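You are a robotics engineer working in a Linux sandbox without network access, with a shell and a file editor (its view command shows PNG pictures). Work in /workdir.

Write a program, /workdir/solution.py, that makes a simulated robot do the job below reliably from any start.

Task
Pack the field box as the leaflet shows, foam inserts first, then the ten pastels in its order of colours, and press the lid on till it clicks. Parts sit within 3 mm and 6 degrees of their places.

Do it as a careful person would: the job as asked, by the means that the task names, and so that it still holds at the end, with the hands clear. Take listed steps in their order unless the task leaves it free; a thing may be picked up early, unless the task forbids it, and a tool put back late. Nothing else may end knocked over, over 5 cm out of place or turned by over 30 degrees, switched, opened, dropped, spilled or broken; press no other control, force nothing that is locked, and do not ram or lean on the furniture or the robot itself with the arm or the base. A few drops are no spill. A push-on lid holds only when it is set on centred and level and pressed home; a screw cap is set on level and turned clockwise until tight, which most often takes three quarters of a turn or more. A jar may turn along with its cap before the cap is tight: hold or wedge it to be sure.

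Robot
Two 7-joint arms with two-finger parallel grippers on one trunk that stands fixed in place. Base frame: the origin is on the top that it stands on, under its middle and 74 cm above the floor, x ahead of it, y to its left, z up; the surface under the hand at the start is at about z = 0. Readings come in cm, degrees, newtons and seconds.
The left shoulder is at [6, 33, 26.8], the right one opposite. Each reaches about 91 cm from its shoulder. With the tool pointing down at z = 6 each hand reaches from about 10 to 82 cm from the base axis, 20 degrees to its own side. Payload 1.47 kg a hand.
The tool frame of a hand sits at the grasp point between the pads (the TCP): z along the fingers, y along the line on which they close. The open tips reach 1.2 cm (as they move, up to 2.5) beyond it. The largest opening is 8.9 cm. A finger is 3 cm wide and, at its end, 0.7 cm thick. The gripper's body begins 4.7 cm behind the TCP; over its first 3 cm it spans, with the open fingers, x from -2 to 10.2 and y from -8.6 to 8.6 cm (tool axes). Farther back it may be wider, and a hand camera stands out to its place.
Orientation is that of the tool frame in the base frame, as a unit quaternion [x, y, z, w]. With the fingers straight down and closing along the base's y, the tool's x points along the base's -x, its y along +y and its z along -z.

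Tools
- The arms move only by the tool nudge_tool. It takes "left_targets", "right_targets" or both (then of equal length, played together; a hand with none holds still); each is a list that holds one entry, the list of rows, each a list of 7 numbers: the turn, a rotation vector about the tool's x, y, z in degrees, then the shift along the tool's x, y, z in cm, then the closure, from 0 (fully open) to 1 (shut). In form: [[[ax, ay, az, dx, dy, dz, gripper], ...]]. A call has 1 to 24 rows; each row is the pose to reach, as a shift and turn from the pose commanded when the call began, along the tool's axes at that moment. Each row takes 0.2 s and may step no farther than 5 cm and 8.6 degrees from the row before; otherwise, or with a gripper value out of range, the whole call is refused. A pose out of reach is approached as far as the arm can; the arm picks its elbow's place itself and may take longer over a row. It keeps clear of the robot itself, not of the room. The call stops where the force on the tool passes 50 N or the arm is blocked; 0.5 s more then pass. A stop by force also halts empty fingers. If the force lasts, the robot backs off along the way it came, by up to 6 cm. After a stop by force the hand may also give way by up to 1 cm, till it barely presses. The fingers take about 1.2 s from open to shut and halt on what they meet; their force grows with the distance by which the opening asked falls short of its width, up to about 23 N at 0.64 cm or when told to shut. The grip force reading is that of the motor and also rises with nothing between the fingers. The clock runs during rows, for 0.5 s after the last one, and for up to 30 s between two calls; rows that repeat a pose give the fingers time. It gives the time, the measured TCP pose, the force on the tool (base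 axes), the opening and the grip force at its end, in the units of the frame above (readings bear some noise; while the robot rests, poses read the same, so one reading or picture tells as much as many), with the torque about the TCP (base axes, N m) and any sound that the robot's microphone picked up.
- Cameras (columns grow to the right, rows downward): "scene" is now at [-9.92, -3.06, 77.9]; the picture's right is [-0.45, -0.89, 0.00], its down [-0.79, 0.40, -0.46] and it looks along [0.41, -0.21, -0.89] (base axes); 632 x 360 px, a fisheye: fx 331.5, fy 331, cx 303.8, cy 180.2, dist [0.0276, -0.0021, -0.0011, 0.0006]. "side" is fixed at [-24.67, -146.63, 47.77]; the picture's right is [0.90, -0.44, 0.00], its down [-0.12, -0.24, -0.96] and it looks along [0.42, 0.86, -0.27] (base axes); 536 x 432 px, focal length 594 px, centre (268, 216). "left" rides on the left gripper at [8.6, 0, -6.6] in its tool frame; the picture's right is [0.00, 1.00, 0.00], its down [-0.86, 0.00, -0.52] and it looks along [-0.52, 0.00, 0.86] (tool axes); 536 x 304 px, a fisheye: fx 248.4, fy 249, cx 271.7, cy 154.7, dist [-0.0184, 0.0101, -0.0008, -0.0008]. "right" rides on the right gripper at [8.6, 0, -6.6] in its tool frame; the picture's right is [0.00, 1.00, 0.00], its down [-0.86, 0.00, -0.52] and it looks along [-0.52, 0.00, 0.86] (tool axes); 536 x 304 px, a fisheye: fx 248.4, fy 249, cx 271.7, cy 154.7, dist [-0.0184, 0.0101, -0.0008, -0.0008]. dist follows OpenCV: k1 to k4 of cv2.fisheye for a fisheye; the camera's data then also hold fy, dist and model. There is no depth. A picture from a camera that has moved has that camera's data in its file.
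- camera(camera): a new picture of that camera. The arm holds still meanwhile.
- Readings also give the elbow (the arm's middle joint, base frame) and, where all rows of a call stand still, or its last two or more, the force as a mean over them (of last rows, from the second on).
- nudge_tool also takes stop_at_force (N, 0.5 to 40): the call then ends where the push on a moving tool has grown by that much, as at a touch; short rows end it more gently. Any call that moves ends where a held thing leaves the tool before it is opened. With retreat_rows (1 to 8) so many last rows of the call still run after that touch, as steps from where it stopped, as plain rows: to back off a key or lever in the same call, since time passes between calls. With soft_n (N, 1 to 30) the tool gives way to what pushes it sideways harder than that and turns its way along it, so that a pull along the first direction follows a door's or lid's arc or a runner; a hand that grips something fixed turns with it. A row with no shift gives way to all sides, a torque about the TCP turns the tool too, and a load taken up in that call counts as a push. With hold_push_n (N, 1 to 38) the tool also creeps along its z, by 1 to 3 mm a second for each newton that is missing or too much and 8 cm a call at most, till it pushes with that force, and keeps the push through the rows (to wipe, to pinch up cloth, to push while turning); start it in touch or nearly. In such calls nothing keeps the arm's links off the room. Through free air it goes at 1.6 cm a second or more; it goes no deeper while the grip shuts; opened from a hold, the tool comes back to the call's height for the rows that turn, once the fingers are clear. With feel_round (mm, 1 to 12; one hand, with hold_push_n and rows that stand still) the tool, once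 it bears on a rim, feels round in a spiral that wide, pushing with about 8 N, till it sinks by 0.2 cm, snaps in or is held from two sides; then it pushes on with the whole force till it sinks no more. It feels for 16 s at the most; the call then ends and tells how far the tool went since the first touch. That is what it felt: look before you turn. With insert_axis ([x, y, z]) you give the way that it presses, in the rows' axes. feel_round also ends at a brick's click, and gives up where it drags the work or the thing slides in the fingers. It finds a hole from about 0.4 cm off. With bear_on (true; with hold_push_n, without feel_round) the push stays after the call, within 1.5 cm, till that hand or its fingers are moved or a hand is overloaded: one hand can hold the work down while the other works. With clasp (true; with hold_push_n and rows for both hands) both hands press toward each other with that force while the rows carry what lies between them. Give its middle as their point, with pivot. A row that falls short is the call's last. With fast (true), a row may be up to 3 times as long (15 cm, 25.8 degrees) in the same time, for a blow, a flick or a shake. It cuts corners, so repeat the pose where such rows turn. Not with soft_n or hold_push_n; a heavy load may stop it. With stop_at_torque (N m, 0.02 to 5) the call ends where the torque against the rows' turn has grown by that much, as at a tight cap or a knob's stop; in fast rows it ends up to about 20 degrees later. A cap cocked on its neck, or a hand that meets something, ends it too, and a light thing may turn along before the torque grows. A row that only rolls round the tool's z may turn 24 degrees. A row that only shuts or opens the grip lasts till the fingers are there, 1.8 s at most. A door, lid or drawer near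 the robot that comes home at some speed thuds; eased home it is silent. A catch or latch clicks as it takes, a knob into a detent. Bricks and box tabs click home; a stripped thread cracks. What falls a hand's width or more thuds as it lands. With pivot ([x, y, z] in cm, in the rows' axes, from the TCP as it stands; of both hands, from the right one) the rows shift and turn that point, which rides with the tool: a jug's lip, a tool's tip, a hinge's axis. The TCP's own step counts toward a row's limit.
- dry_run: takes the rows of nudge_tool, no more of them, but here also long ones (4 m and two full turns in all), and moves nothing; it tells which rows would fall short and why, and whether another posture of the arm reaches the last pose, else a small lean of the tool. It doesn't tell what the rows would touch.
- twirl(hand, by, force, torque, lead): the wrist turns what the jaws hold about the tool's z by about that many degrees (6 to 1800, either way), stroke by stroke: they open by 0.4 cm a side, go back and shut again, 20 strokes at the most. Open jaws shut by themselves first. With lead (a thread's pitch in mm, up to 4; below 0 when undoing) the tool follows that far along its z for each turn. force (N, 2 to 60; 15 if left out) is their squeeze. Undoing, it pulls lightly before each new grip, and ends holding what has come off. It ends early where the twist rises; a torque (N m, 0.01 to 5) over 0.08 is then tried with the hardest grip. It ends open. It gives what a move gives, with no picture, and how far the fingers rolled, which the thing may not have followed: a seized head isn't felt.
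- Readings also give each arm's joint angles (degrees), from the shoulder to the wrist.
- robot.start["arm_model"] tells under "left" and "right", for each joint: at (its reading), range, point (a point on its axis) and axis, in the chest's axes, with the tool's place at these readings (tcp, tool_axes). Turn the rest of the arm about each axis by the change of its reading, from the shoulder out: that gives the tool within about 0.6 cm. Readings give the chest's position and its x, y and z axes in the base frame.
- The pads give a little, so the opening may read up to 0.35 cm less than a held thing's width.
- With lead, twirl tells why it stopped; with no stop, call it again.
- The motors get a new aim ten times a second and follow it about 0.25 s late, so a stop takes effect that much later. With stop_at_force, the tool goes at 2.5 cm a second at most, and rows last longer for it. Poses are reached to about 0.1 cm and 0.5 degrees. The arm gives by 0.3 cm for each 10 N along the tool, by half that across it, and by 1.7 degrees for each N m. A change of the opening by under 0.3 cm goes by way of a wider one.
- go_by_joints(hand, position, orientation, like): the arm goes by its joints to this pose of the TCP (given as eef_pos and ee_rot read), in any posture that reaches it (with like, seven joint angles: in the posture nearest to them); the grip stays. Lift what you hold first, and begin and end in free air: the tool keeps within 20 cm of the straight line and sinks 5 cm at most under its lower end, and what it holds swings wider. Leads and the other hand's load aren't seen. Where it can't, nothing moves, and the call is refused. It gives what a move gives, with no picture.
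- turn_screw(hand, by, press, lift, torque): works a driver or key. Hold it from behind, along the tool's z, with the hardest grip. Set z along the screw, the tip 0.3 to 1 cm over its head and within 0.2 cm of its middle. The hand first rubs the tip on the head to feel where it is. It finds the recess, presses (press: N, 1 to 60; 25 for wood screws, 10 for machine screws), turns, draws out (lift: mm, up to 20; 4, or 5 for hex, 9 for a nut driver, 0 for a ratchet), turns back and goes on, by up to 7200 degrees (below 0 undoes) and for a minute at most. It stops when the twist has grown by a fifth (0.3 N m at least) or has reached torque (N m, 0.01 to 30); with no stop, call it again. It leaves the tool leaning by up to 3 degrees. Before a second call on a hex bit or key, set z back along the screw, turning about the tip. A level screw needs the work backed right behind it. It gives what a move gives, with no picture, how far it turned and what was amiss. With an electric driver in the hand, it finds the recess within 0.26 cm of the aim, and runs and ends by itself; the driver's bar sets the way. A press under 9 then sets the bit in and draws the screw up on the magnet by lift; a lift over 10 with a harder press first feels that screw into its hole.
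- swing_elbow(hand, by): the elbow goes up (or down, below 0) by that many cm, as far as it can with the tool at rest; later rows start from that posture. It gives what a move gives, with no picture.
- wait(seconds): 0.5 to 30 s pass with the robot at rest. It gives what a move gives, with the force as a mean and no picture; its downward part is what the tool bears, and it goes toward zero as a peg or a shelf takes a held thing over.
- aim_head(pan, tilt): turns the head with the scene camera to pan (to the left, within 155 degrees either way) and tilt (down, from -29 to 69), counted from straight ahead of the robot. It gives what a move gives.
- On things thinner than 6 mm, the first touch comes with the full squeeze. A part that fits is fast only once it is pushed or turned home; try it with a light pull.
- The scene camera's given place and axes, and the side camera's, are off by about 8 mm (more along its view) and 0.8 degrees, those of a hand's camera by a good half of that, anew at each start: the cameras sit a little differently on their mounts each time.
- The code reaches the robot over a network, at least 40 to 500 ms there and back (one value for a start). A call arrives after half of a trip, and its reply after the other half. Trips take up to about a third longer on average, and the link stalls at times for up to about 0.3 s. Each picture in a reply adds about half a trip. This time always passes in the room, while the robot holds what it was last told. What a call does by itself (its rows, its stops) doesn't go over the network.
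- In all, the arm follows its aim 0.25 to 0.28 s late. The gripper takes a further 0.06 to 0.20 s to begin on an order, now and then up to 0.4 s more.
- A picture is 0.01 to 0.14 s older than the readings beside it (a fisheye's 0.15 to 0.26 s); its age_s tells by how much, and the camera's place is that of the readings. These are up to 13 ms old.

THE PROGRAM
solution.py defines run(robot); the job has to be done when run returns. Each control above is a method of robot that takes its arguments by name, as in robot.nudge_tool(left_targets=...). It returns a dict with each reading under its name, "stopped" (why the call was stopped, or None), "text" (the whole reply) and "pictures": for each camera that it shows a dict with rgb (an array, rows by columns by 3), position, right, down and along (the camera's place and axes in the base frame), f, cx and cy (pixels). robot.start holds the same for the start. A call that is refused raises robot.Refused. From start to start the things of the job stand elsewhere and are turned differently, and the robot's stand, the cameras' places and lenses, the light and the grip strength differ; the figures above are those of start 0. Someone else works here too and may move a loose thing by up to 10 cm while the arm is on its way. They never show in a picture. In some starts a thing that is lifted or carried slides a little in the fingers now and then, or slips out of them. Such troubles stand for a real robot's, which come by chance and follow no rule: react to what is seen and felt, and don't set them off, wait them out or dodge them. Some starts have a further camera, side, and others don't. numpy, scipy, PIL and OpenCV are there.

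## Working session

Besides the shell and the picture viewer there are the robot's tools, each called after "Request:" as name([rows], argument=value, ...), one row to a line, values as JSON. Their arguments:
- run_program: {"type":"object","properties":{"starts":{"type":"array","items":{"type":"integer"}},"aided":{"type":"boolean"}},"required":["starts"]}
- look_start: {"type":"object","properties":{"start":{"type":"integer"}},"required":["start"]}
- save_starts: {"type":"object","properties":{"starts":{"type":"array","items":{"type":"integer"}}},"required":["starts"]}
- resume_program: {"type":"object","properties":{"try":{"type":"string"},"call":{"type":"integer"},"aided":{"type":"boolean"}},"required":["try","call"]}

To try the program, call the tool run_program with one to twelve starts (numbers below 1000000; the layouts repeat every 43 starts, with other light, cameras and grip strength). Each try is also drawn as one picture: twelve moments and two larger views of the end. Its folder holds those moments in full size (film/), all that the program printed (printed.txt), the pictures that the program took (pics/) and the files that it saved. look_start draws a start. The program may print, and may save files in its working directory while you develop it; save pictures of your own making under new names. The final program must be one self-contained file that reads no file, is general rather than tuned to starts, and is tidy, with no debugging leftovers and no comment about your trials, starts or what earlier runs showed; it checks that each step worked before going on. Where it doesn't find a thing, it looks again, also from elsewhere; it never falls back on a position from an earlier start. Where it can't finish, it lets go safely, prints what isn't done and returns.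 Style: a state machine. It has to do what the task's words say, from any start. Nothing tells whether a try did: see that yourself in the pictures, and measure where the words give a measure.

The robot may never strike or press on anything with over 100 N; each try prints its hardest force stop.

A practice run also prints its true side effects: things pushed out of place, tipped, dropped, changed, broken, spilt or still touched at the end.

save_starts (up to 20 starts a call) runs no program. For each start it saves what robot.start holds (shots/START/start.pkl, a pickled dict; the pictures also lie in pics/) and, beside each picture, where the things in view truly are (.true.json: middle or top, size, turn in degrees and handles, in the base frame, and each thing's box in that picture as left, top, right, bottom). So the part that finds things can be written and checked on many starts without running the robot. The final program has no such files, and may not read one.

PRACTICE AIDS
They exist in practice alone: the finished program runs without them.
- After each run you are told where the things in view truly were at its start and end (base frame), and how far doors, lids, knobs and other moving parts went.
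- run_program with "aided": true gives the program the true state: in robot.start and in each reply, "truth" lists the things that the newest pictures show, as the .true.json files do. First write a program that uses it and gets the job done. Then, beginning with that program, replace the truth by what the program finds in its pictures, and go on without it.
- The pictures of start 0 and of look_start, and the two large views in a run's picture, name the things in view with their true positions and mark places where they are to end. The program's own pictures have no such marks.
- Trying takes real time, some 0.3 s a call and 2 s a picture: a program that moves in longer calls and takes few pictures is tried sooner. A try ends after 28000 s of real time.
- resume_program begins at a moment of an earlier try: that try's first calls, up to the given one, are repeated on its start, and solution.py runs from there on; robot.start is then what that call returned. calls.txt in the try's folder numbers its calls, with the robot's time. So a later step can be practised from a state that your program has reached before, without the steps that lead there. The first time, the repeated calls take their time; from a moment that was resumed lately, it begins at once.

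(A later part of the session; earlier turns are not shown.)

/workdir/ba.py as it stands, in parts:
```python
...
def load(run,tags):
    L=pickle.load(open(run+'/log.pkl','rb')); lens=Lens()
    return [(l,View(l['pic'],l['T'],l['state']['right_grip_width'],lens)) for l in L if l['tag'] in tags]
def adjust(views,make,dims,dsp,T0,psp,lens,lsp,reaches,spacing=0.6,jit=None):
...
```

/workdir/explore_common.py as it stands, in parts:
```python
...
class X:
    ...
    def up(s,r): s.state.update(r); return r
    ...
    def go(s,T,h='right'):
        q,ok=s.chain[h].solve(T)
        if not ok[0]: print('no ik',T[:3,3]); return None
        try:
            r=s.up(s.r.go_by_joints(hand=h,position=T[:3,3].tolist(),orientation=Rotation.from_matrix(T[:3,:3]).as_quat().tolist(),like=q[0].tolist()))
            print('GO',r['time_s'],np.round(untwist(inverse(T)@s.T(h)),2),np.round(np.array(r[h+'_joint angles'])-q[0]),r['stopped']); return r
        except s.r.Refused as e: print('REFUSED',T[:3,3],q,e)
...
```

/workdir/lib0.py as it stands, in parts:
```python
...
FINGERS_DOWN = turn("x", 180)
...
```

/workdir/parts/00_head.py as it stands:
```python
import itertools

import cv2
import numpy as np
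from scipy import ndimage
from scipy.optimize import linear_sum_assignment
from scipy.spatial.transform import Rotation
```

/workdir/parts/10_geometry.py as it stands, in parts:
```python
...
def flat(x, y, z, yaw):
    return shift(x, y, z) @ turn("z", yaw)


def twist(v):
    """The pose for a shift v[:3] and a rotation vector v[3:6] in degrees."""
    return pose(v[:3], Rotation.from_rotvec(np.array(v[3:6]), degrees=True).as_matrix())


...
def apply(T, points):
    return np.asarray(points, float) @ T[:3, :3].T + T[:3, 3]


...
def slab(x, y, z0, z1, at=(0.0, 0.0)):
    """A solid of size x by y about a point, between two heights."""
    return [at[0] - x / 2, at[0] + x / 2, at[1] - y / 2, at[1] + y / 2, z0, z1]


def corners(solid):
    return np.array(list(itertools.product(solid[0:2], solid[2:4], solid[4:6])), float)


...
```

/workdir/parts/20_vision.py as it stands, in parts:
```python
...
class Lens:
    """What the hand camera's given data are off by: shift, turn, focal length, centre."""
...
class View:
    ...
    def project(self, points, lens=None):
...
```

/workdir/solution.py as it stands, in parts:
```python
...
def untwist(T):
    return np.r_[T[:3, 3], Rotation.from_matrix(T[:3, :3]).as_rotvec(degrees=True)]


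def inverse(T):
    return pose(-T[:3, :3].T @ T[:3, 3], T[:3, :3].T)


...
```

View /workdir/v/a.png

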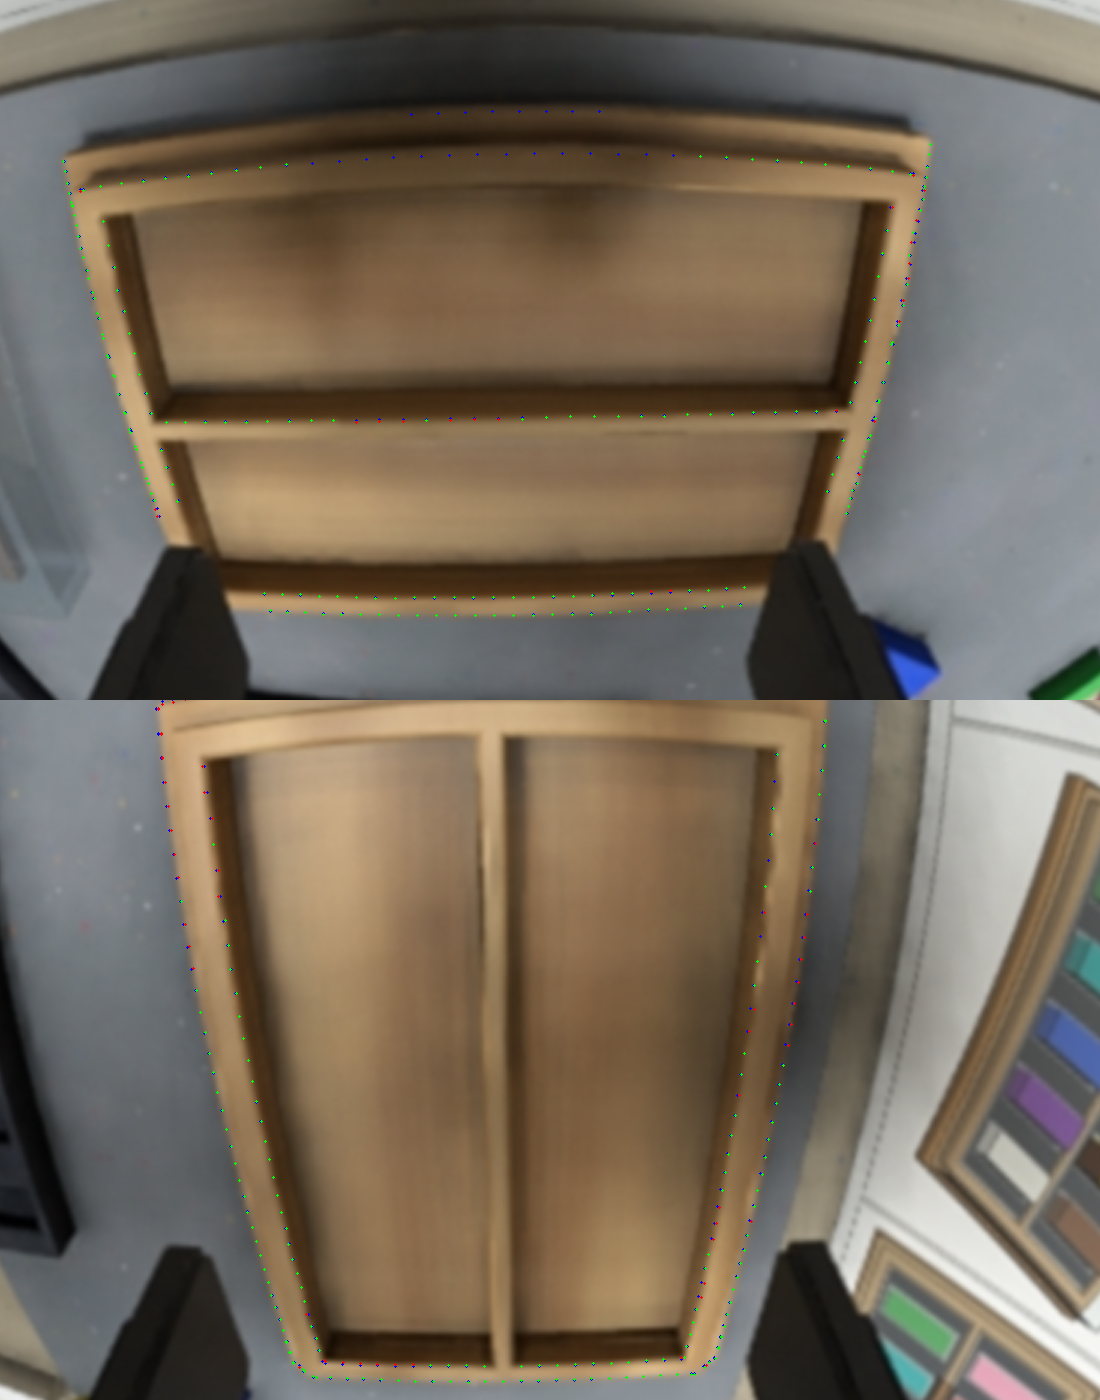

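```bash
cd /workdir && cat > ba2.py <<'E'
from ba import *
def foam(d):
    L,W,sl,sw,p=d; S=[slab(W,L,-.8,-.1)]
    S+=[[-W/2,-sl/2,-L/2,L/2,-.8,.8],[sl/2,W/2,-L/2,L/2,-.8,.8]]
    e=[-L/2]+[k*p+s*sw/2 for k in range(-2,3) for s in(-1,1)]+[L/2]
    return S+[[-sl/2,sl/2,e[2*k],e[2*k+1],-.8,.8] for k in range(6)]
def lid(d):
    bl,bw,bz,top,pl=d
    return [slab(bw,bl,bz,top),slab(bw,pl,2.5,bz,(0,bl/2-pl/2)),slab(bw,pl,2.5,bz,(0,-bl/2+pl/2))]
if __name__=='__main__':
  for run in('runs/006_start5','runs/006_start9'):
    lens=Lens(pickle.load(open(run+'/lens.pkl','rb')))
    D=load(run,('box',)); b=[t for t in D[0][0]['truth'] if t['name']=='field box'][0]
    x,T,l2,M,shape,sd=adjust([v for l,v in D],box,[15.3,21.9,2.15,13.8,20.4,12.2,18.8,.6],[1e-4]*8,flat(*b['centre'][:2],0,b['yaw']+90),[1,1,1,1,1,1],lens,Lens.SPREAD,[3,2,1.5,1.5])
    print('box',x[:6],x[6:15],sd[:15])
    D=load(run,('foam',))
    for k in range(2):
        f=[t for t in D[0][0]['truth'] if 'foam' in t['name']][k]; V=[v for l,v in D[4*k:4*k+4]]
        x,T,_,M,shape,sd=adjust(V,foam,[18.6,5.6,4.8,2.0,3.6],[.1]*5,flat(*f['centre'],f['yaw']+90),[1,1,1,8,8,3],lens,[1e-5]*9,[10,8,6,4,3,2,1.5,1.5],0.4)
        print('foam',f['tilt'],x[:6],x[15:],[round(float(np.median(np.abs(m['r']))),2) for m in M])
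    D=load(run,('lid',)); V=[v for l,v in D]
    f=[t for t in D[0][0]['truth'] if 'lid' in t['name']][0]
    x,T,_,M,shape,sd=adjust(V,lid,[10,1.2,4.2,5.3,1.2],[.5,.3,.5,.3,.3],flat(*f['centre'][:2],1.8,f['yaw']+90),[1,1,1e-3,1,1,3],lens,[1e-5]*9,[10,8,6,4,3,2,1.5,1.5],0.3)
    print('lid',x[:6],x[15:],[round(float(np.median(np.abs(m['r']))),2) for m in M])
  D=load('runs/006_start5',('lid',))
  ims=[]
  for k in(3,4,1,6):
    v=D[k][1]; v.lens=Lens(pickle.load(open('runs/006_start5/lens.pkl','rb')))
    im=cv2.resize(np.clip((D[k][0]['pic']['rgb'][...,::-1]-20.)*1.9,0,255).astype(np.uint8),None,fx=2.2,fy=2.2,interpolation=cv2.INTER_CUBIC)
    for z,c in((1.8,(0,0,255)),(4.0,(0,255,0)),(4.5,(255,0,0))):
        for p in v.project(apply(flat(43.36,10.35,0,0),corners(slab(14.8,21.4,z,z)))): cv2.circle(im,tuple(((p+.5)*2.2-.5).round().astype(int)),2,c,-1)
    ims.append(im[:600,220:1000])
  cv2.imwrite('v/a.png',np.vstack([np.hstack(ims[:2]),np.hstack(ims[2:])]))
E
python3 ba2.py
```

```text
box [ 0.063 -0.14  -0.032 -0.081 -0.136  0.052] [ 0.174 -0.16   1.282  0.279  0.21   0.048 -0.003 -0.55  -0.948] [0.004 0.006 0.019 0.049 0.076 0.138 0.02  0.024 0.041 0.225 0.243 0.137 0.002 1.095 1.055]
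foam 6 [ 0.09   0.162 -0.034  5.436  2.357  0.565] [18.69   5.633  4.797  1.958  3.608] [0.19, 0.12, 0.29, 0.16]
foam 0 [-0.067  0.131 -0.017  0.028  0.164 -0.22 ] [18.679  5.651  4.835  1.947  3.608] [0.25, 0.61, 0.15, 0.22]
lid [ 0.11  -0.137 -0.    -0.026 -0.864  0.223] [9.908 1.273 4.2   5.273 1.2  ] [0.68, 0.14, 0.67, 0.35, 0.5, 0.32, 0.27]
box [-0.094  0.148 -0.048  0.024 -0.172  0.262] [ 0.25  -0.089 -0.477  0.102  0.259  0.57  -0.003 -1.417 -1.01 ] [0.004 0.006 0.021 0.053 0.082 0.156 0.024 0.026 0.046 0.242 0.262 0.154 0.002 1.169 1.122]
foam 0 [ 0.168  0.04  -0.073 -0.009 -0.267  0.083] [18.667  5.647  4.785  2.026  3.617] [0.12, 0.15, 0.24, 0.3]
foam 0 [ 0.072 -0.125 -0.022 -0.052  0.365 -0.175] [18.665  5.63   4.793  2.024  3.59 ] [0.35, 0.33, 0.13, 0.13]
lid [-0.07   0.178 -0.    -0.186 -0.344  0.535] [9.971 1.361 4.2   5.181 1.2  ] [0.2, 0.45, 0.56, 0.24, 0.29, 0.29, 0.19]
```

View /workdir/v/a.png

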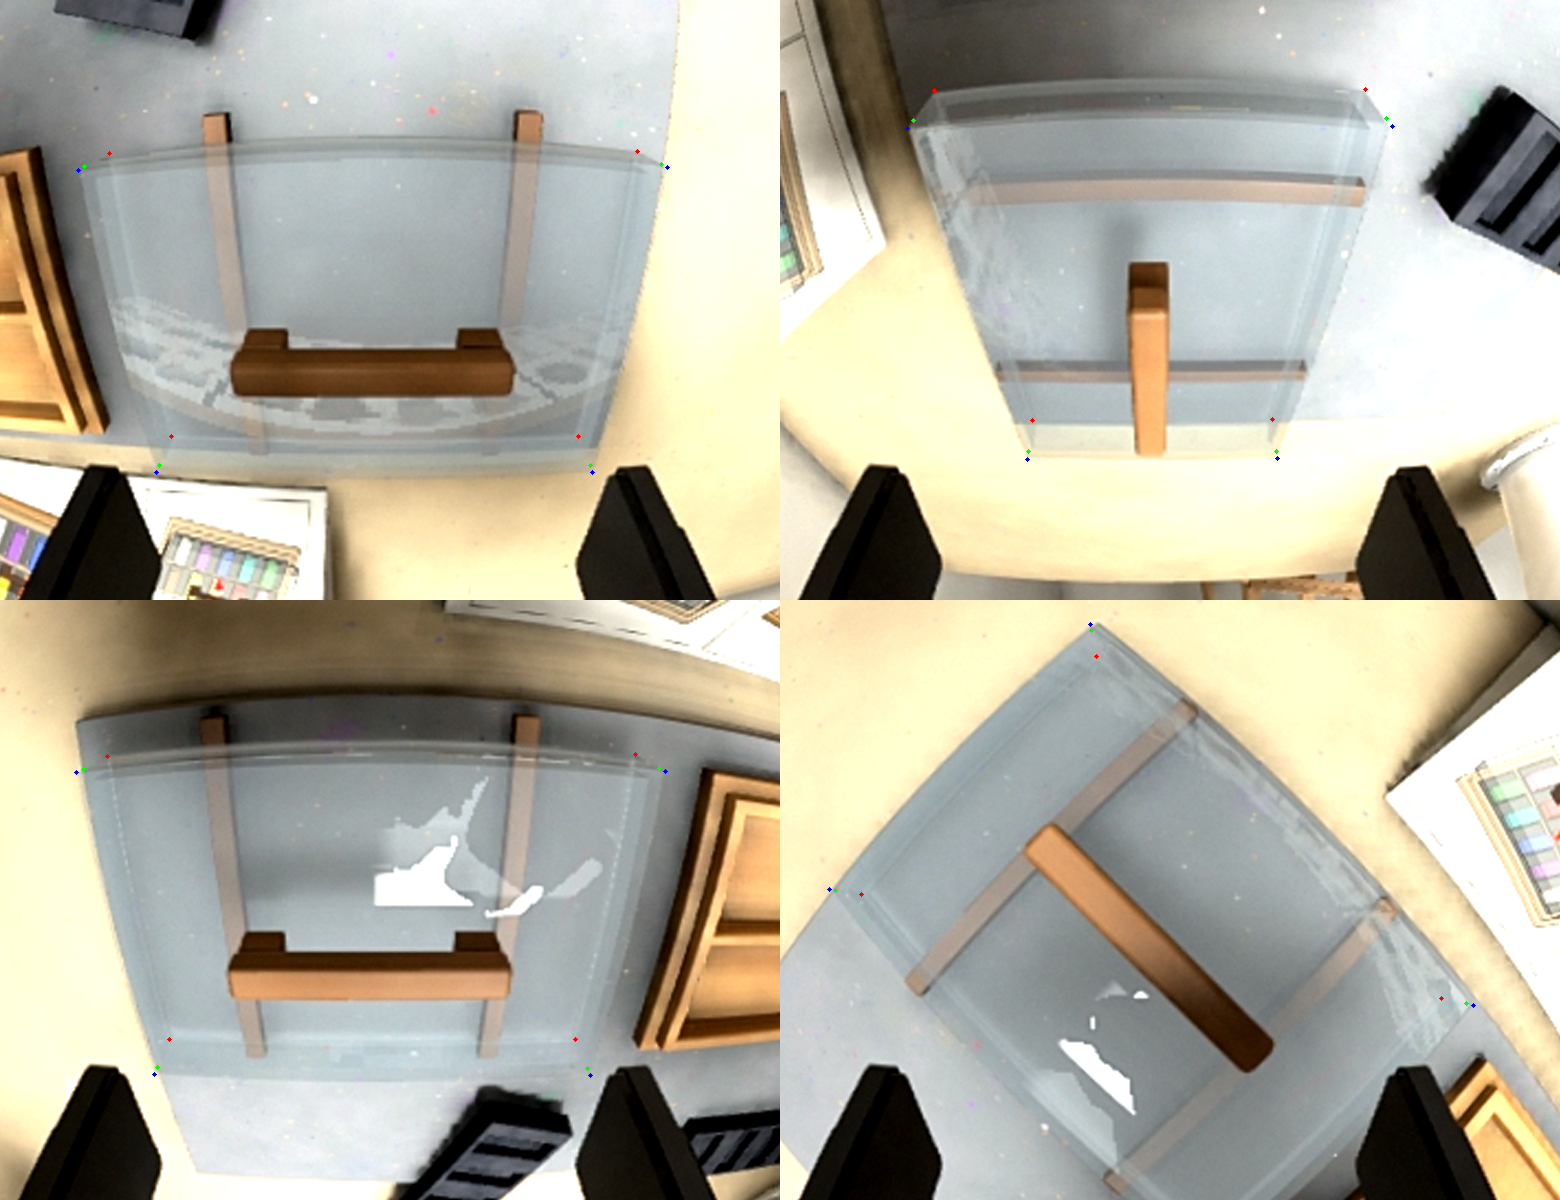

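```bash
cd /workdir && python3 - <<'E'
from ba import *
for run in('runs/006_start5','runs/006_start9'):
    D=load(run,('box','foam','lid','over','shut'))
    A=[inverse(v.tool)@v.given for l,v in D]
    E=np.array([untwist(inverse(A[0])@a) for a in A]); print(E.std(0),np.ptp(E,axis=0)); print(A[0][:3,3])
print(D[0][0]['state'].keys())
E
grep -E "^(MOVE)" runs/006_start9/printed.txt | cut -c1-125 | head -22; ls -la --time-style=full-iso runs/006_start5/solution.py runs/006_start*/film.png
```

```text
[0.108 0.099 0.051 0.049 0.056 0.044] [0.307 0.325 0.183 0.234 0.199 0.167]
[ 8.717  0.15  -6.618]
[0.109 0.093 0.051 0.043 0.058 0.045] [0.351 0.284 0.199 0.148 0.267 0.197]
[ 8.611 -0.105 -6.694]
dict_keys(['stopped', 'time_s', 'left_eef_pos', 'left_ee_rot', 'left_force', 'left_mean force', 'left_moment', 'left_grip_width', 'left_grip_force', 'left_joint angles', 'left_elbow', 'right_eef_pos', 'right_ee_rot', 'right_force', 'right_mean force', 'right_moment', 'right_grip_width', 'right_grip_force', 'right_joint angles', 'right_elbow', 'chest position', 'chest axes', 'head pan, tilt'])
MOVE 128.5 [ 0.06 -0.09 -0.09 -0.11 -0.11 -0.11] [42.86, -29.91, 12.09] [0.2, -0.4, 0.5] 8.84 0.1 None 
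MOVE 129.8 [ 0.02  0.01 -0.09 -0.11 -0.11 -0.11] [42.82, -30.01, 12.09] [0.2, 0.1, 0.2] 7.09 0.0 None 
MOVE 131.2 [ 0.03  0.09  0.1  -0.11 -0.11  0.34] [42.83, -30.09, 11.9] [0.3, -0.1, 0.1] 5.25 0.0 None 
MOVE 132.6 [ 0.06 -0.06 -0.01  0.11  0.11  0.11] [42.86, -29.94, 12.01] [-0.2, 0.3, -0.2] 3.63 0.1 None 
MOVE 134.0 [-0.09  0.    0.    0.11  0.11  0.11] [42.71, -30.0, 12.0] [-0.4, 0.2, 0.5] 2.66 0.0 None 
MOVE 135.4 [ 0.05 -0.04 -0.01  0.11  0.11  0.11] [42.85, -29.96, 12.01] [0.6, -0.7, -0.6] 1.82 0.1 None 
MOVE 136.8 [ 0.01  0.03  0.02 -0.23 -0.11 -0.34] [42.81, -30.03, 11.98] [-0.1, -0.2, 0.6] 0.81 0.1 None 
MOVE 138.2 [-0.03 -0.01  0.02  0.11  0.11  0.  ] [42.77, -29.99, 11.98] [0.0, 0.5, 0.0] 0.01 23.0 None 
MOVE 140.1 [-0.04 -0.01  0.02  0.11  0.11  0.  ] [42.76, -29.99, 11.98] [-0.3, -0.4, -0.1] 0.01 22.6 None 
MOVE 140.9 [-0.02 -0.02  0.02 -0.34 -0.11  0.11] [42.78, -29.98, 11.98] [0.6, -0.5, 0.4] 0.01 22.7 None 
MOVE 141.7 [ 0.07  0.08 -0.08  0.11  0.11  0.  ] [42.87, -30.08, 12.08] [-0.1, 0.2, -0.9] 0.01 22.8 None 
MOVE 142.5 [-0.08 -0.07  0.01  0.11 -0.11 -0.  ] [43.02, -29.73, 11.49] [-1.1, -0.8, -0.5] 0.01 23.0 None 
MOVE 143.3 [ 0.01  0.01 -0.02  0.11  0.    0.  ] [43.11, -29.81, 11.52] [0.6, -0.7, 0.0] 0.01 22.8 None 
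MOVE 144.1 [ 0.   -0.03 -0.02 -0.34 -0.23 -0.  ] [43.1, -29.77, 11.52] [0.7, -0.2, 0.6] 0.01 22.4 None 
MOVE 144.8 [ 0.08  0.04  0.03  0.11 -0.11 -0.  ] [43.48, -29.64, 10.97] [-0.6, 0.7, -0.4] 0.01 22.6 None 
MOVE 145.6 [-0.04 -0.03  0.06  0.11  0.    0.  ] [43.36, -29.57, 10.94] [0.1, 0.0, -0.1] 0.01 22.4 None 
MOVE 146.4 [-0.04 -0.03  0.04 -0.11  0.46  0.  ] [43.36, -29.57, 10.96] [0.1, 0.7, -0.8] 0.01 22.5 None 
MOVE 147.2 [ 0.    0.07 -0.05  0.11 -0.11 -0.  ] [43.7, -29.47, 10.55] [-0.8, 0.6, 0.7] 0.01 22.7 None 
MOVE 148.2 [ 0.03 -0.02  0.06  0.11 -0.11 -0.  ] [43.73, -29.38, 10.44] [-0.1, 0.2, -0.2] 0.01 22.7 None 
MOVE 149.0 [ 0.02  0.05 -0.04  0.11  0.    0.  ] [43.72, -29.45, 10.54] [-0.7, -0.5, 0.7] 0.01 22.5 None 
MOVE 150.0 [ 0.08 -0.09  0.04 -0.34 -0.11 -0.11] [45.88, -29.91, 6.96] [-0.1, -0.7, 0.2] 0.01 22.9 None 
MOVE 153.4 [-0.08 -0.05 -2.05 -0.34 -0.11 -0.11] [45.72, -29.95, 4.05] [-0.3, 0.1, 0.7] 0.01 22.4 stopped in row 14 (right ha
-rw-r--r-- 1 agent agent 1394821 1970-01-01 00:00:00.000000000 +0000 runs/006_start5/film.png
-rw-r--r-- 1 agent agent    9824 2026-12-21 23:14:29.891987281 +0000 runs/006_start5/solution.py
-rw-r--r-- 1 agent agent 1446844 1970-01-01 00:00:00.000000000 +0000 runs/006_start9/film.png
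```

```bash
cd /workdir && python3 - <<'E'
from ba import *
from scipy.optimize import least_squares
for run in('runs/006_start5','runs/006_start9'):
    D=load(run,('box','foam','lid','over','shut'))
    A0=inverse(D[0][1].tool)@D[0][1].given
    def res(x): return np.concatenate([untwist(inverse(twist(x[:6])@v.tool@A0@twist(x[6:]))@v.given) for l,v in D])
    s=least_squares(res,np.zeros(12)); print(s.x, '\n',s.fun.reshape(-1,6).std(0), (A0@twist(s.x[6:])))
E
```

```text
[ 0.086 -0.099  0.031  0.022 -0.03  -0.06  -0.159  0.066  0.03   0.003  0.028 -0.087] 
 [0.017 0.02  0.015 0.042 0.048 0.038] [[-0.    -0.856 -0.517  8.645]
 [ 1.    -0.     0.    -0.009]
 [-0.    -0.517  0.856 -6.627]
 [ 0.     0.     0.     1.   ]]
[-0.104  0.116  0.05   0.029  0.005  0.036  0.11  -0.059  0.035 -0.037  0.136 -0.027] 
 [0.016 0.015 0.013 0.042 0.051 0.041] [[ 0.    -0.856 -0.517  8.643]
 [ 1.     0.     0.     0.005]
 [-0.    -0.517  0.856 -6.633]
 [ 0.     0.     0.     1.   ]]
```

```bash
cd /workdir && cat > ex2.py <<'E'
def run(robot):
    np.set_printoptions(precision=2,suppress=True,linewidth=170)
    x=X(robot)
    x.go(flat(20,62,35,100)@FINGERS_DOWN,'left')
    for P in[(46,-22,0),(40,-37,150)]:
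        C=flat(P[0],P[1],9,P[2])@FINGERS_DOWN
        x.go(C)
        def rel(v,n=1,tag='',**kw):
            nonlocal C
            v=np.array(v,float)
            rows=[[*map(float,v[3:]*k/n),*map(float,v[:3]*k/n),0.5] for k in range(1,n+1)]
            r=x.up(robot.nudge_tool(right_targets=[rows],**kw)); C=C@twist(v)
            print(tag,r['time_s'],v[:3],untwist(inverse(C)@x.T()),r['right_joint angles'])
        for i in range(3): rel([0]*6,1,'zero')
        for i in range(3):
            r=x.up(robot.wait(seconds=0.7)); print('wait',untwist(inverse(C)@x.T()),r['right_joint angles'])
        for i in range(2):
            for k in range(3): rel([0,0,.4,0,0,0],3,'down',stop_at_force=4)
            rel([0,0,-1.2,0,0,0],1,'up')
        for k in range(4): rel([.04,0,0,0,0,0],1,'x')
        for k in range(4): rel([0,.04,0,0,0,0],1,'y')
E
cat lib0.py explore_common.py ex2.py > solution.py
```

```text
(no output)
```

Request:
run_program(starts=[0], aided=true)

```text
start 0: the program ran to its end; ended at 55 s after 47 calls; force stops 0; side effects: none; picture: runs/007_start0/film.png
truly, at the start (base frame, cm): foam insert middle [23.3, -3.6, 1.8], turned -101.0 degrees; foam insert middle [27.8, -30.0, 1.8], turned -90.0 degrees; green block pastel middle [19.4, -51.4, 0.9], turned -177.0 degrees; teal block pastel middle [31.9, -70.5, 0.9], turned -144.0 degrees; blue block pastel middle [48.6, -51.1, 1.9], turned -108.0 degrees; purple block pastel middle [21.7, -64.4, 1.7], turned -86.0 degrees; white block pastel middle [49.1, -65.6, 1.9], turned 37.0 degrees; pink block pastel middle [28.7, -43.6, 1.9], turned 152.0 degrees; red block pastel middle [44.9, -72.5, 0.9], turned 100.0 degrees; orange block pastel middle [38.2, -59.1, 1.9],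 turned 5.0 degrees; yellow block pastel middle [49.1, -45.9, 1.9], turned -175.0 degrees; brown block pastel middle [18.8, -35.1, 0.9], turned -143.0 degrees; acrylic lid middle [41.6, 3.4, 4.1], turned -101.0 degrees; field box middle [42.8, -30.0, 2.1], turned -90.0 degrees; packing work board middle [37.3, -30.0, 0.9], turned -90.0 degrees; leaflet middle [63.9, -32.8, 13.3], turned -90.0 degrees
truly, at the end (base frame, cm): foam insert middle [23.3, -3.6, 1.8], turned -101.0 degrees; foam insert middle [27.8, -30.0, 1.8], turned -90.0 degrees; green block pastel middle [19.4, -51.4, 0.9], turned -177.0 degrees; teal block pastel middle [31.9, -70.5, 0.9], turned -144.0 degrees; blue block pastel middle [48.6, -51.1, 1.9], turned -108.0 degrees; purple block pastel middle [21.7, -64.4, 1.7], turned -86.0 degrees; white block pastel middle [49.1, -65.6, 1.9], turned 37.0 degrees; pink block pastel middle [28.7, -43.6, 1.9], turned 152.0 degrees; red block pastel middle [44.9, -72.5, 0.9], turned 100.0 degrees; orange block pastel middle [38.2, -59.1, 1.9], turned 5.0 degrees; yellow block pastel middle [49.1, -45.9, 1.9], turned -175.0 degrees; brown block pastel middle [18.8, -35.1, 0.9], turned -143.0 degrees; acrylic lid middle [41.6, 3.4, 4.1], turned -101.0 degrees; field box middle [42.8, -30.0, 2.1], turned -90.0 degrees; packing work board middle [37.3, -30.0, 0.9], turned -90.0 degrees; leaflet middle [63.9, -32.8, 13.3], turned -90.0 degrees
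0.04 0.  ] [-0.02 -0.04 -0.03 -0.11 -0.11 -0.  ] [13.0, 2.9, 2.2, 138.8, -0.3, 38.4, 15.5]
GO 33.9 [ 0.02 -0.03 -0.02 -0.03 -0.11  0.02] [ 2. -0. -2.  0. -1. -0.  1.] None
zero 34.7 [0. 0. 0.] [-0.   -0.02 -0.02 -0.03 -0.11  0.13] [-4.6, -10.3, -2.2, 153.7, -0.7, 36.5, -156.1]
zero 35.5 [0. 0. 0.] [ 0.   -0.01 -0.02 -0.03 -0.11  0.13] [-4.6, -10.3, -2.2, 153.7, -0.7, 36.5, -156.1]
zero 36.3 [0. 0. 0.] [ 0.   -0.01 -0.02 -0.03 -0.11  0.13] [-4.6, -10.3, -2.2, 153.7, -0.7, 36.5, -156.1]
wait [ 0.   -0.01 -0.02 -0.03 -0.11  0.13] [-4.6, -10.3, -2.2, 153.7, -0.7, 36.5, -156.1]
wait [ 0.   -0.01 -0.02 -0.03 -0.11  0.13] [-4.6, -10.3, -2.2, 153.7, -0.7, 36.5, -156.1]
wait [ 0.   -0.01 -0.02 -0.03 -0.11  0.13] [-4.6, -10.3, -2.2, 153.7, -0.7, 36.5, -156.1]
down 41.2 [0.  0.  0.4] [ 0.08 -0.01 -0.03 -0.03 -0.11  0.13] [-4.5, -9.8, -2.2, 154.0, -0.7, 35.7, -156.0]
down 42.5 [0.  0.  0.4] [ 0.1  -0.05  0.1  -0.03 -0.11  0.13] [-4.5, -8.9, -2.2, 154.2, -0.7, 34.6, -156.1]
down 43.6 [0.  0.  0.4] [ 0.09  0.    0.05 -0.03 -0.11  0.13] [-4.5, -8.3, -2.3, 154.4, -0.7, 33.8, -156.1]
up 44.4 [ 0.   0.  -1.2] [ 0.2   0.05  0.06 -0.03 -0.11  0.13] [-4.4, -10.5, -2.2, 154.0, -0.8, 36.4, -155.8]
down 45.6 [0.  0.  0.4] [ 0.06  0.08  0.08 -0.03 -0.11  0.13] [-4.3, -9.5, -2.3, 153.9, -0.7, 35.5, -155.9]
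down 46.8 [0.  0.  0.4] [ 0.06  0.08 -0.02 -0.03 -0.11  0.13] [-4.3, -8.9, -2.3, 154.1, -0.7, 34.8, -155.9]
down 48.0 [0.  0.  0.4] [ 0.02 -0.04  0.01 -0.03 -0.11  0.13] [-4.4, -8.2, -2.4, 154.3, -0.7, 33.8, -156.1]
up 48.9 [ 0.   0.  -1.2] [ 0.16  0.07 -0.03 -0.03 -0.11  0.13] [-4.3, -10.5, -2.3, 153.9, -0.8, 36.5, -155.8]
x 49.7 [0.04 0.   0.  ] [ 0.1   0.07 -0.04 -0.03 -0.11  0.13] [-4.3, -10.5, -2.3, 153.8, -0.8, 36.5, -155.8]
x 50.5 [0.04 0.   0.  ] [ 0.06  0.07 -0.03 -0.03 -0.11  0.13] [-4.3, -10.5, -2.3, 153.9, -0.8, 36.5, -155.8]
x 51.3 [0.04 0.   0.  ] [ 0.02  0.07 -0.03 -0.03 -0.11  0.13] [-4.3, -10.5, -2.3, 153.8, -0.8, 36.5, -155.8]
x 52.1 [0.04 0.   0.  ] [-0.02  0.07 -0.03 -0.03 -0.11  0.13] [-4.3, -10.5, -2.3, 153.9, -0.8, 36.5, -155.8]
y 52.9 [0.   0.04 0.  ] [-0.02  0.03 -0.03 -0.03 -0.11  0.13] [-4.3, -10.5, -2.3, 153.9, -0.8, 36.5, -155.8]
y 53.6 [0.   0.04 0.  ] [ 0.08 -0.02 -0.03 -0.03 -0.11  0.13] [-4.2, -10.7, -2.3, 154.1, -0.8, 36.5, -155.8]
y 54.4 [0.   0.04 0.  ] [ 0.07 -0.06 -0.04 -0.03 -0.11  0.13] [-4.2, -10.7, -2.3, 154.0, -0.8, 36.5, -155.8]
y 55.3 [0.   0.04 0.  ] [ 0.07 -0.1  -0.04 -0.03 -0.11  0.13] [-4.2, -10.7, -2.3, 154.0, -0.8, 36.5, -155.8]
```

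```bash
cd /workdir && cut -c1-140 $(ls -d runs/*_start0 | tail -1)/printed.txt | head -30
```

```text
GO 4.2 [ 0.03 -0.   -0.01 -0.15 -0.18  0.02] [-1.  0.  1. -0.  1.  0. -1.] None
GO 7.0 [ 0.02  0.01  0.    0.   -0.    0.23] [-2.  0.  2. -0. -0. -0.  0.] None
zero 8.6 [0. 0. 0.] [-0.03  0.01  0.   -0.11 -0.11 -0.  ] [13.2, 2.7, 2.2, 139.1, -0.3, 38.3, 15.7]
zero 9.4 [0. 0. 0.] [-0.03  0.01  0.   -0.11 -0.11 -0.  ] [13.2, 2.7, 2.2, 139.1, -0.3, 38.3, 15.7]
zero 10.2 [0. 0. 0.] [-0.03  0.01  0.   -0.11 -0.11 -0.  ] [13.2, 2.7, 2.2, 139.1, -0.3, 38.3, 15.7]
wait [-0.03  0.01  0.   -0.11 -0.11 -0.  ] [13.2, 2.7, 2.2, 139.1, -0.3, 38.3, 15.7]
wait [-0.03  0.01  0.   -0.11 -0.11 -0.  ] [13.2, 2.7, 2.2, 139.1, -0.3, 38.3, 15.7]
wait [-0.03  0.01  0.   -0.11 -0.11 -0.  ] [13.2, 2.7, 2.2, 139.1, -0.3, 38.3, 15.7]
down 15.4 [0.  0.  0.4] [-0.06  0.11  0.05 -0.11 -0.11 -0.  ] [13.1, 3.2, 2.2, 139.4, -0.4, 37.5, 15.6]
down 16.6 [0.  0.  0.4] [ 0.01  0.   -0.01 -0.11 -0.11 -0.  ] [13.2, 3.9, 2.2, 139.3, -0.4, 36.9, 15.7]
down 18.0 [0.  0.  0.4] [ 0.13  0.05 -0.03 -0.11 -0.11 -0.  ] [13.1, 4.5, 2.2, 139.3, -0.5, 36.3, 15.7]
up 18.8 [ 0.   0.  -1.2] [ 0.03  0.02 -0.05 -0.11  0.    0.  ] [13.1, 2.7, 2.2, 139.0, -0.3, 38.4, 15.6]
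down 19.9 [0.  0.  0.4] [ 0.11 -0.01 -0.05 -0.11 -0.11 -0.  ] [13.1, 3.4, 2.2, 139.0, -0.4, 37.7, 15.7]
down 21.1 [0.  0.  0.4] [ 0.06  0.13 -0.08 -0.11 -0.11 -0.  ] [13.0, 3.8, 2.2, 139.3, -0.4, 37.0, 15.6]
down 22.4 [0.  0.  0.4] [ 0.02 -0.01 -0.01 -0.11 -0.11 -0.  ] [13.2, 4.5, 2.3, 139.4, -0.5, 36.2, 15.8]
up 23.1 [ 0.   0.  -1.2] [-0.04 -0.07 -0.06 -0.11  0.    0.  ] [13.2, 2.7, 2.3, 139.1, -0.3, 38.3, 15.8]
x 23.9 [0.04 0.   0.  ] [ 0.03 -0.03 -0.04 -0.11 -0.11 -0.  ] [13.1, 2.9, 2.3, 138.8, -0.3, 38.4, 15.7]
x 24.7 [0.04 0.   0.  ] [-0.05  0.06 -0.03 -0.11 -0.11 -0.  ] [13.1, 2.7, 2.2, 139.0, -0.3, 38.4, 15.6]
x 25.5 [0.04 0.   0.  ] [-0.09  0.05 -0.04 -0.11 -0.11 -0.  ] [13.1, 2.7, 2.3, 139.0, -0.3, 38.4, 15.6]
x 26.4 [0.04 0.   0.  ] [ 0.04  0.03 -0.01 -0.11 -0.11 -0.  ] [13.1, 3.0, 2.2, 138.6, -0.3, 38.4, 15.6]
y 27.1 [0.   0.04 0.  ] [-0.02  0.08 -0.03 -0.11 -0.11 -0.  ] [13.0, 2.9, 2.2, 138.8, -0.3, 38.4, 15.5]
y 27.9 [0.   0.04 0.  ] [-0.02  0.04 -0.03 -0.11 -0.11 -0.  ] [13.0, 2.9, 2.2, 138.8, -0.3, 38.4, 15.5]
y 28.7 [0.   0.04 0.  ] [-0.02  0.   -0.03 -0.11 -0.11 -0.  ] [13.0, 2.9, 2.2, 138.8, -0.3, 38.4, 15.5]
y 29.5 [0.   0.04 0.  ] [-0.02 -0.04 -0.03 -0.11 -0.11 -0.  ] [13.0, 2.9, 2.2, 138.8, -0.3, 38.4, 15.5]
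GO 33.9 [ 0.02 -0.03 -0.02 -0.03 -0.11  0.02] [ 2. -0. -2.  0. -1. -0.  1.] None
zero 34.7 [0. 0. 0.] [-0.   -0.02 -0.02 -0.03 -0.11  0.13] [-4.6, -10.3, -2.2, 153.7, -0.7, 36.5, -156.1]
zero 35.5 [0. 0. 0.] [ 0.   -0.01 -0.02 -0.03 -0.11  0.13] [-4.6, -10.3, -2.2, 153.7, -0.7, 36.5, -156.1]
zero 36.3 [0. 0. 0.] [ 0.   -0.01 -0.02 -0.03 -0.11  0.13] [-4.6, -10.3, -2.2, 153.7, -0.7, 36.5, -156.1]
wait [ 0.   -0.01 -0.02 -0.03 -0.11  0.13] [-4.6, -10.3, -2.2, 153.7, -0.7, 36.5, -156.1]
wait [ 0.   -0.01 -0.02 -0.03 -0.11  0.13] [-4.6, -10.3, -2.2, 153.7, -0.7, 36.5, -156.1]
```

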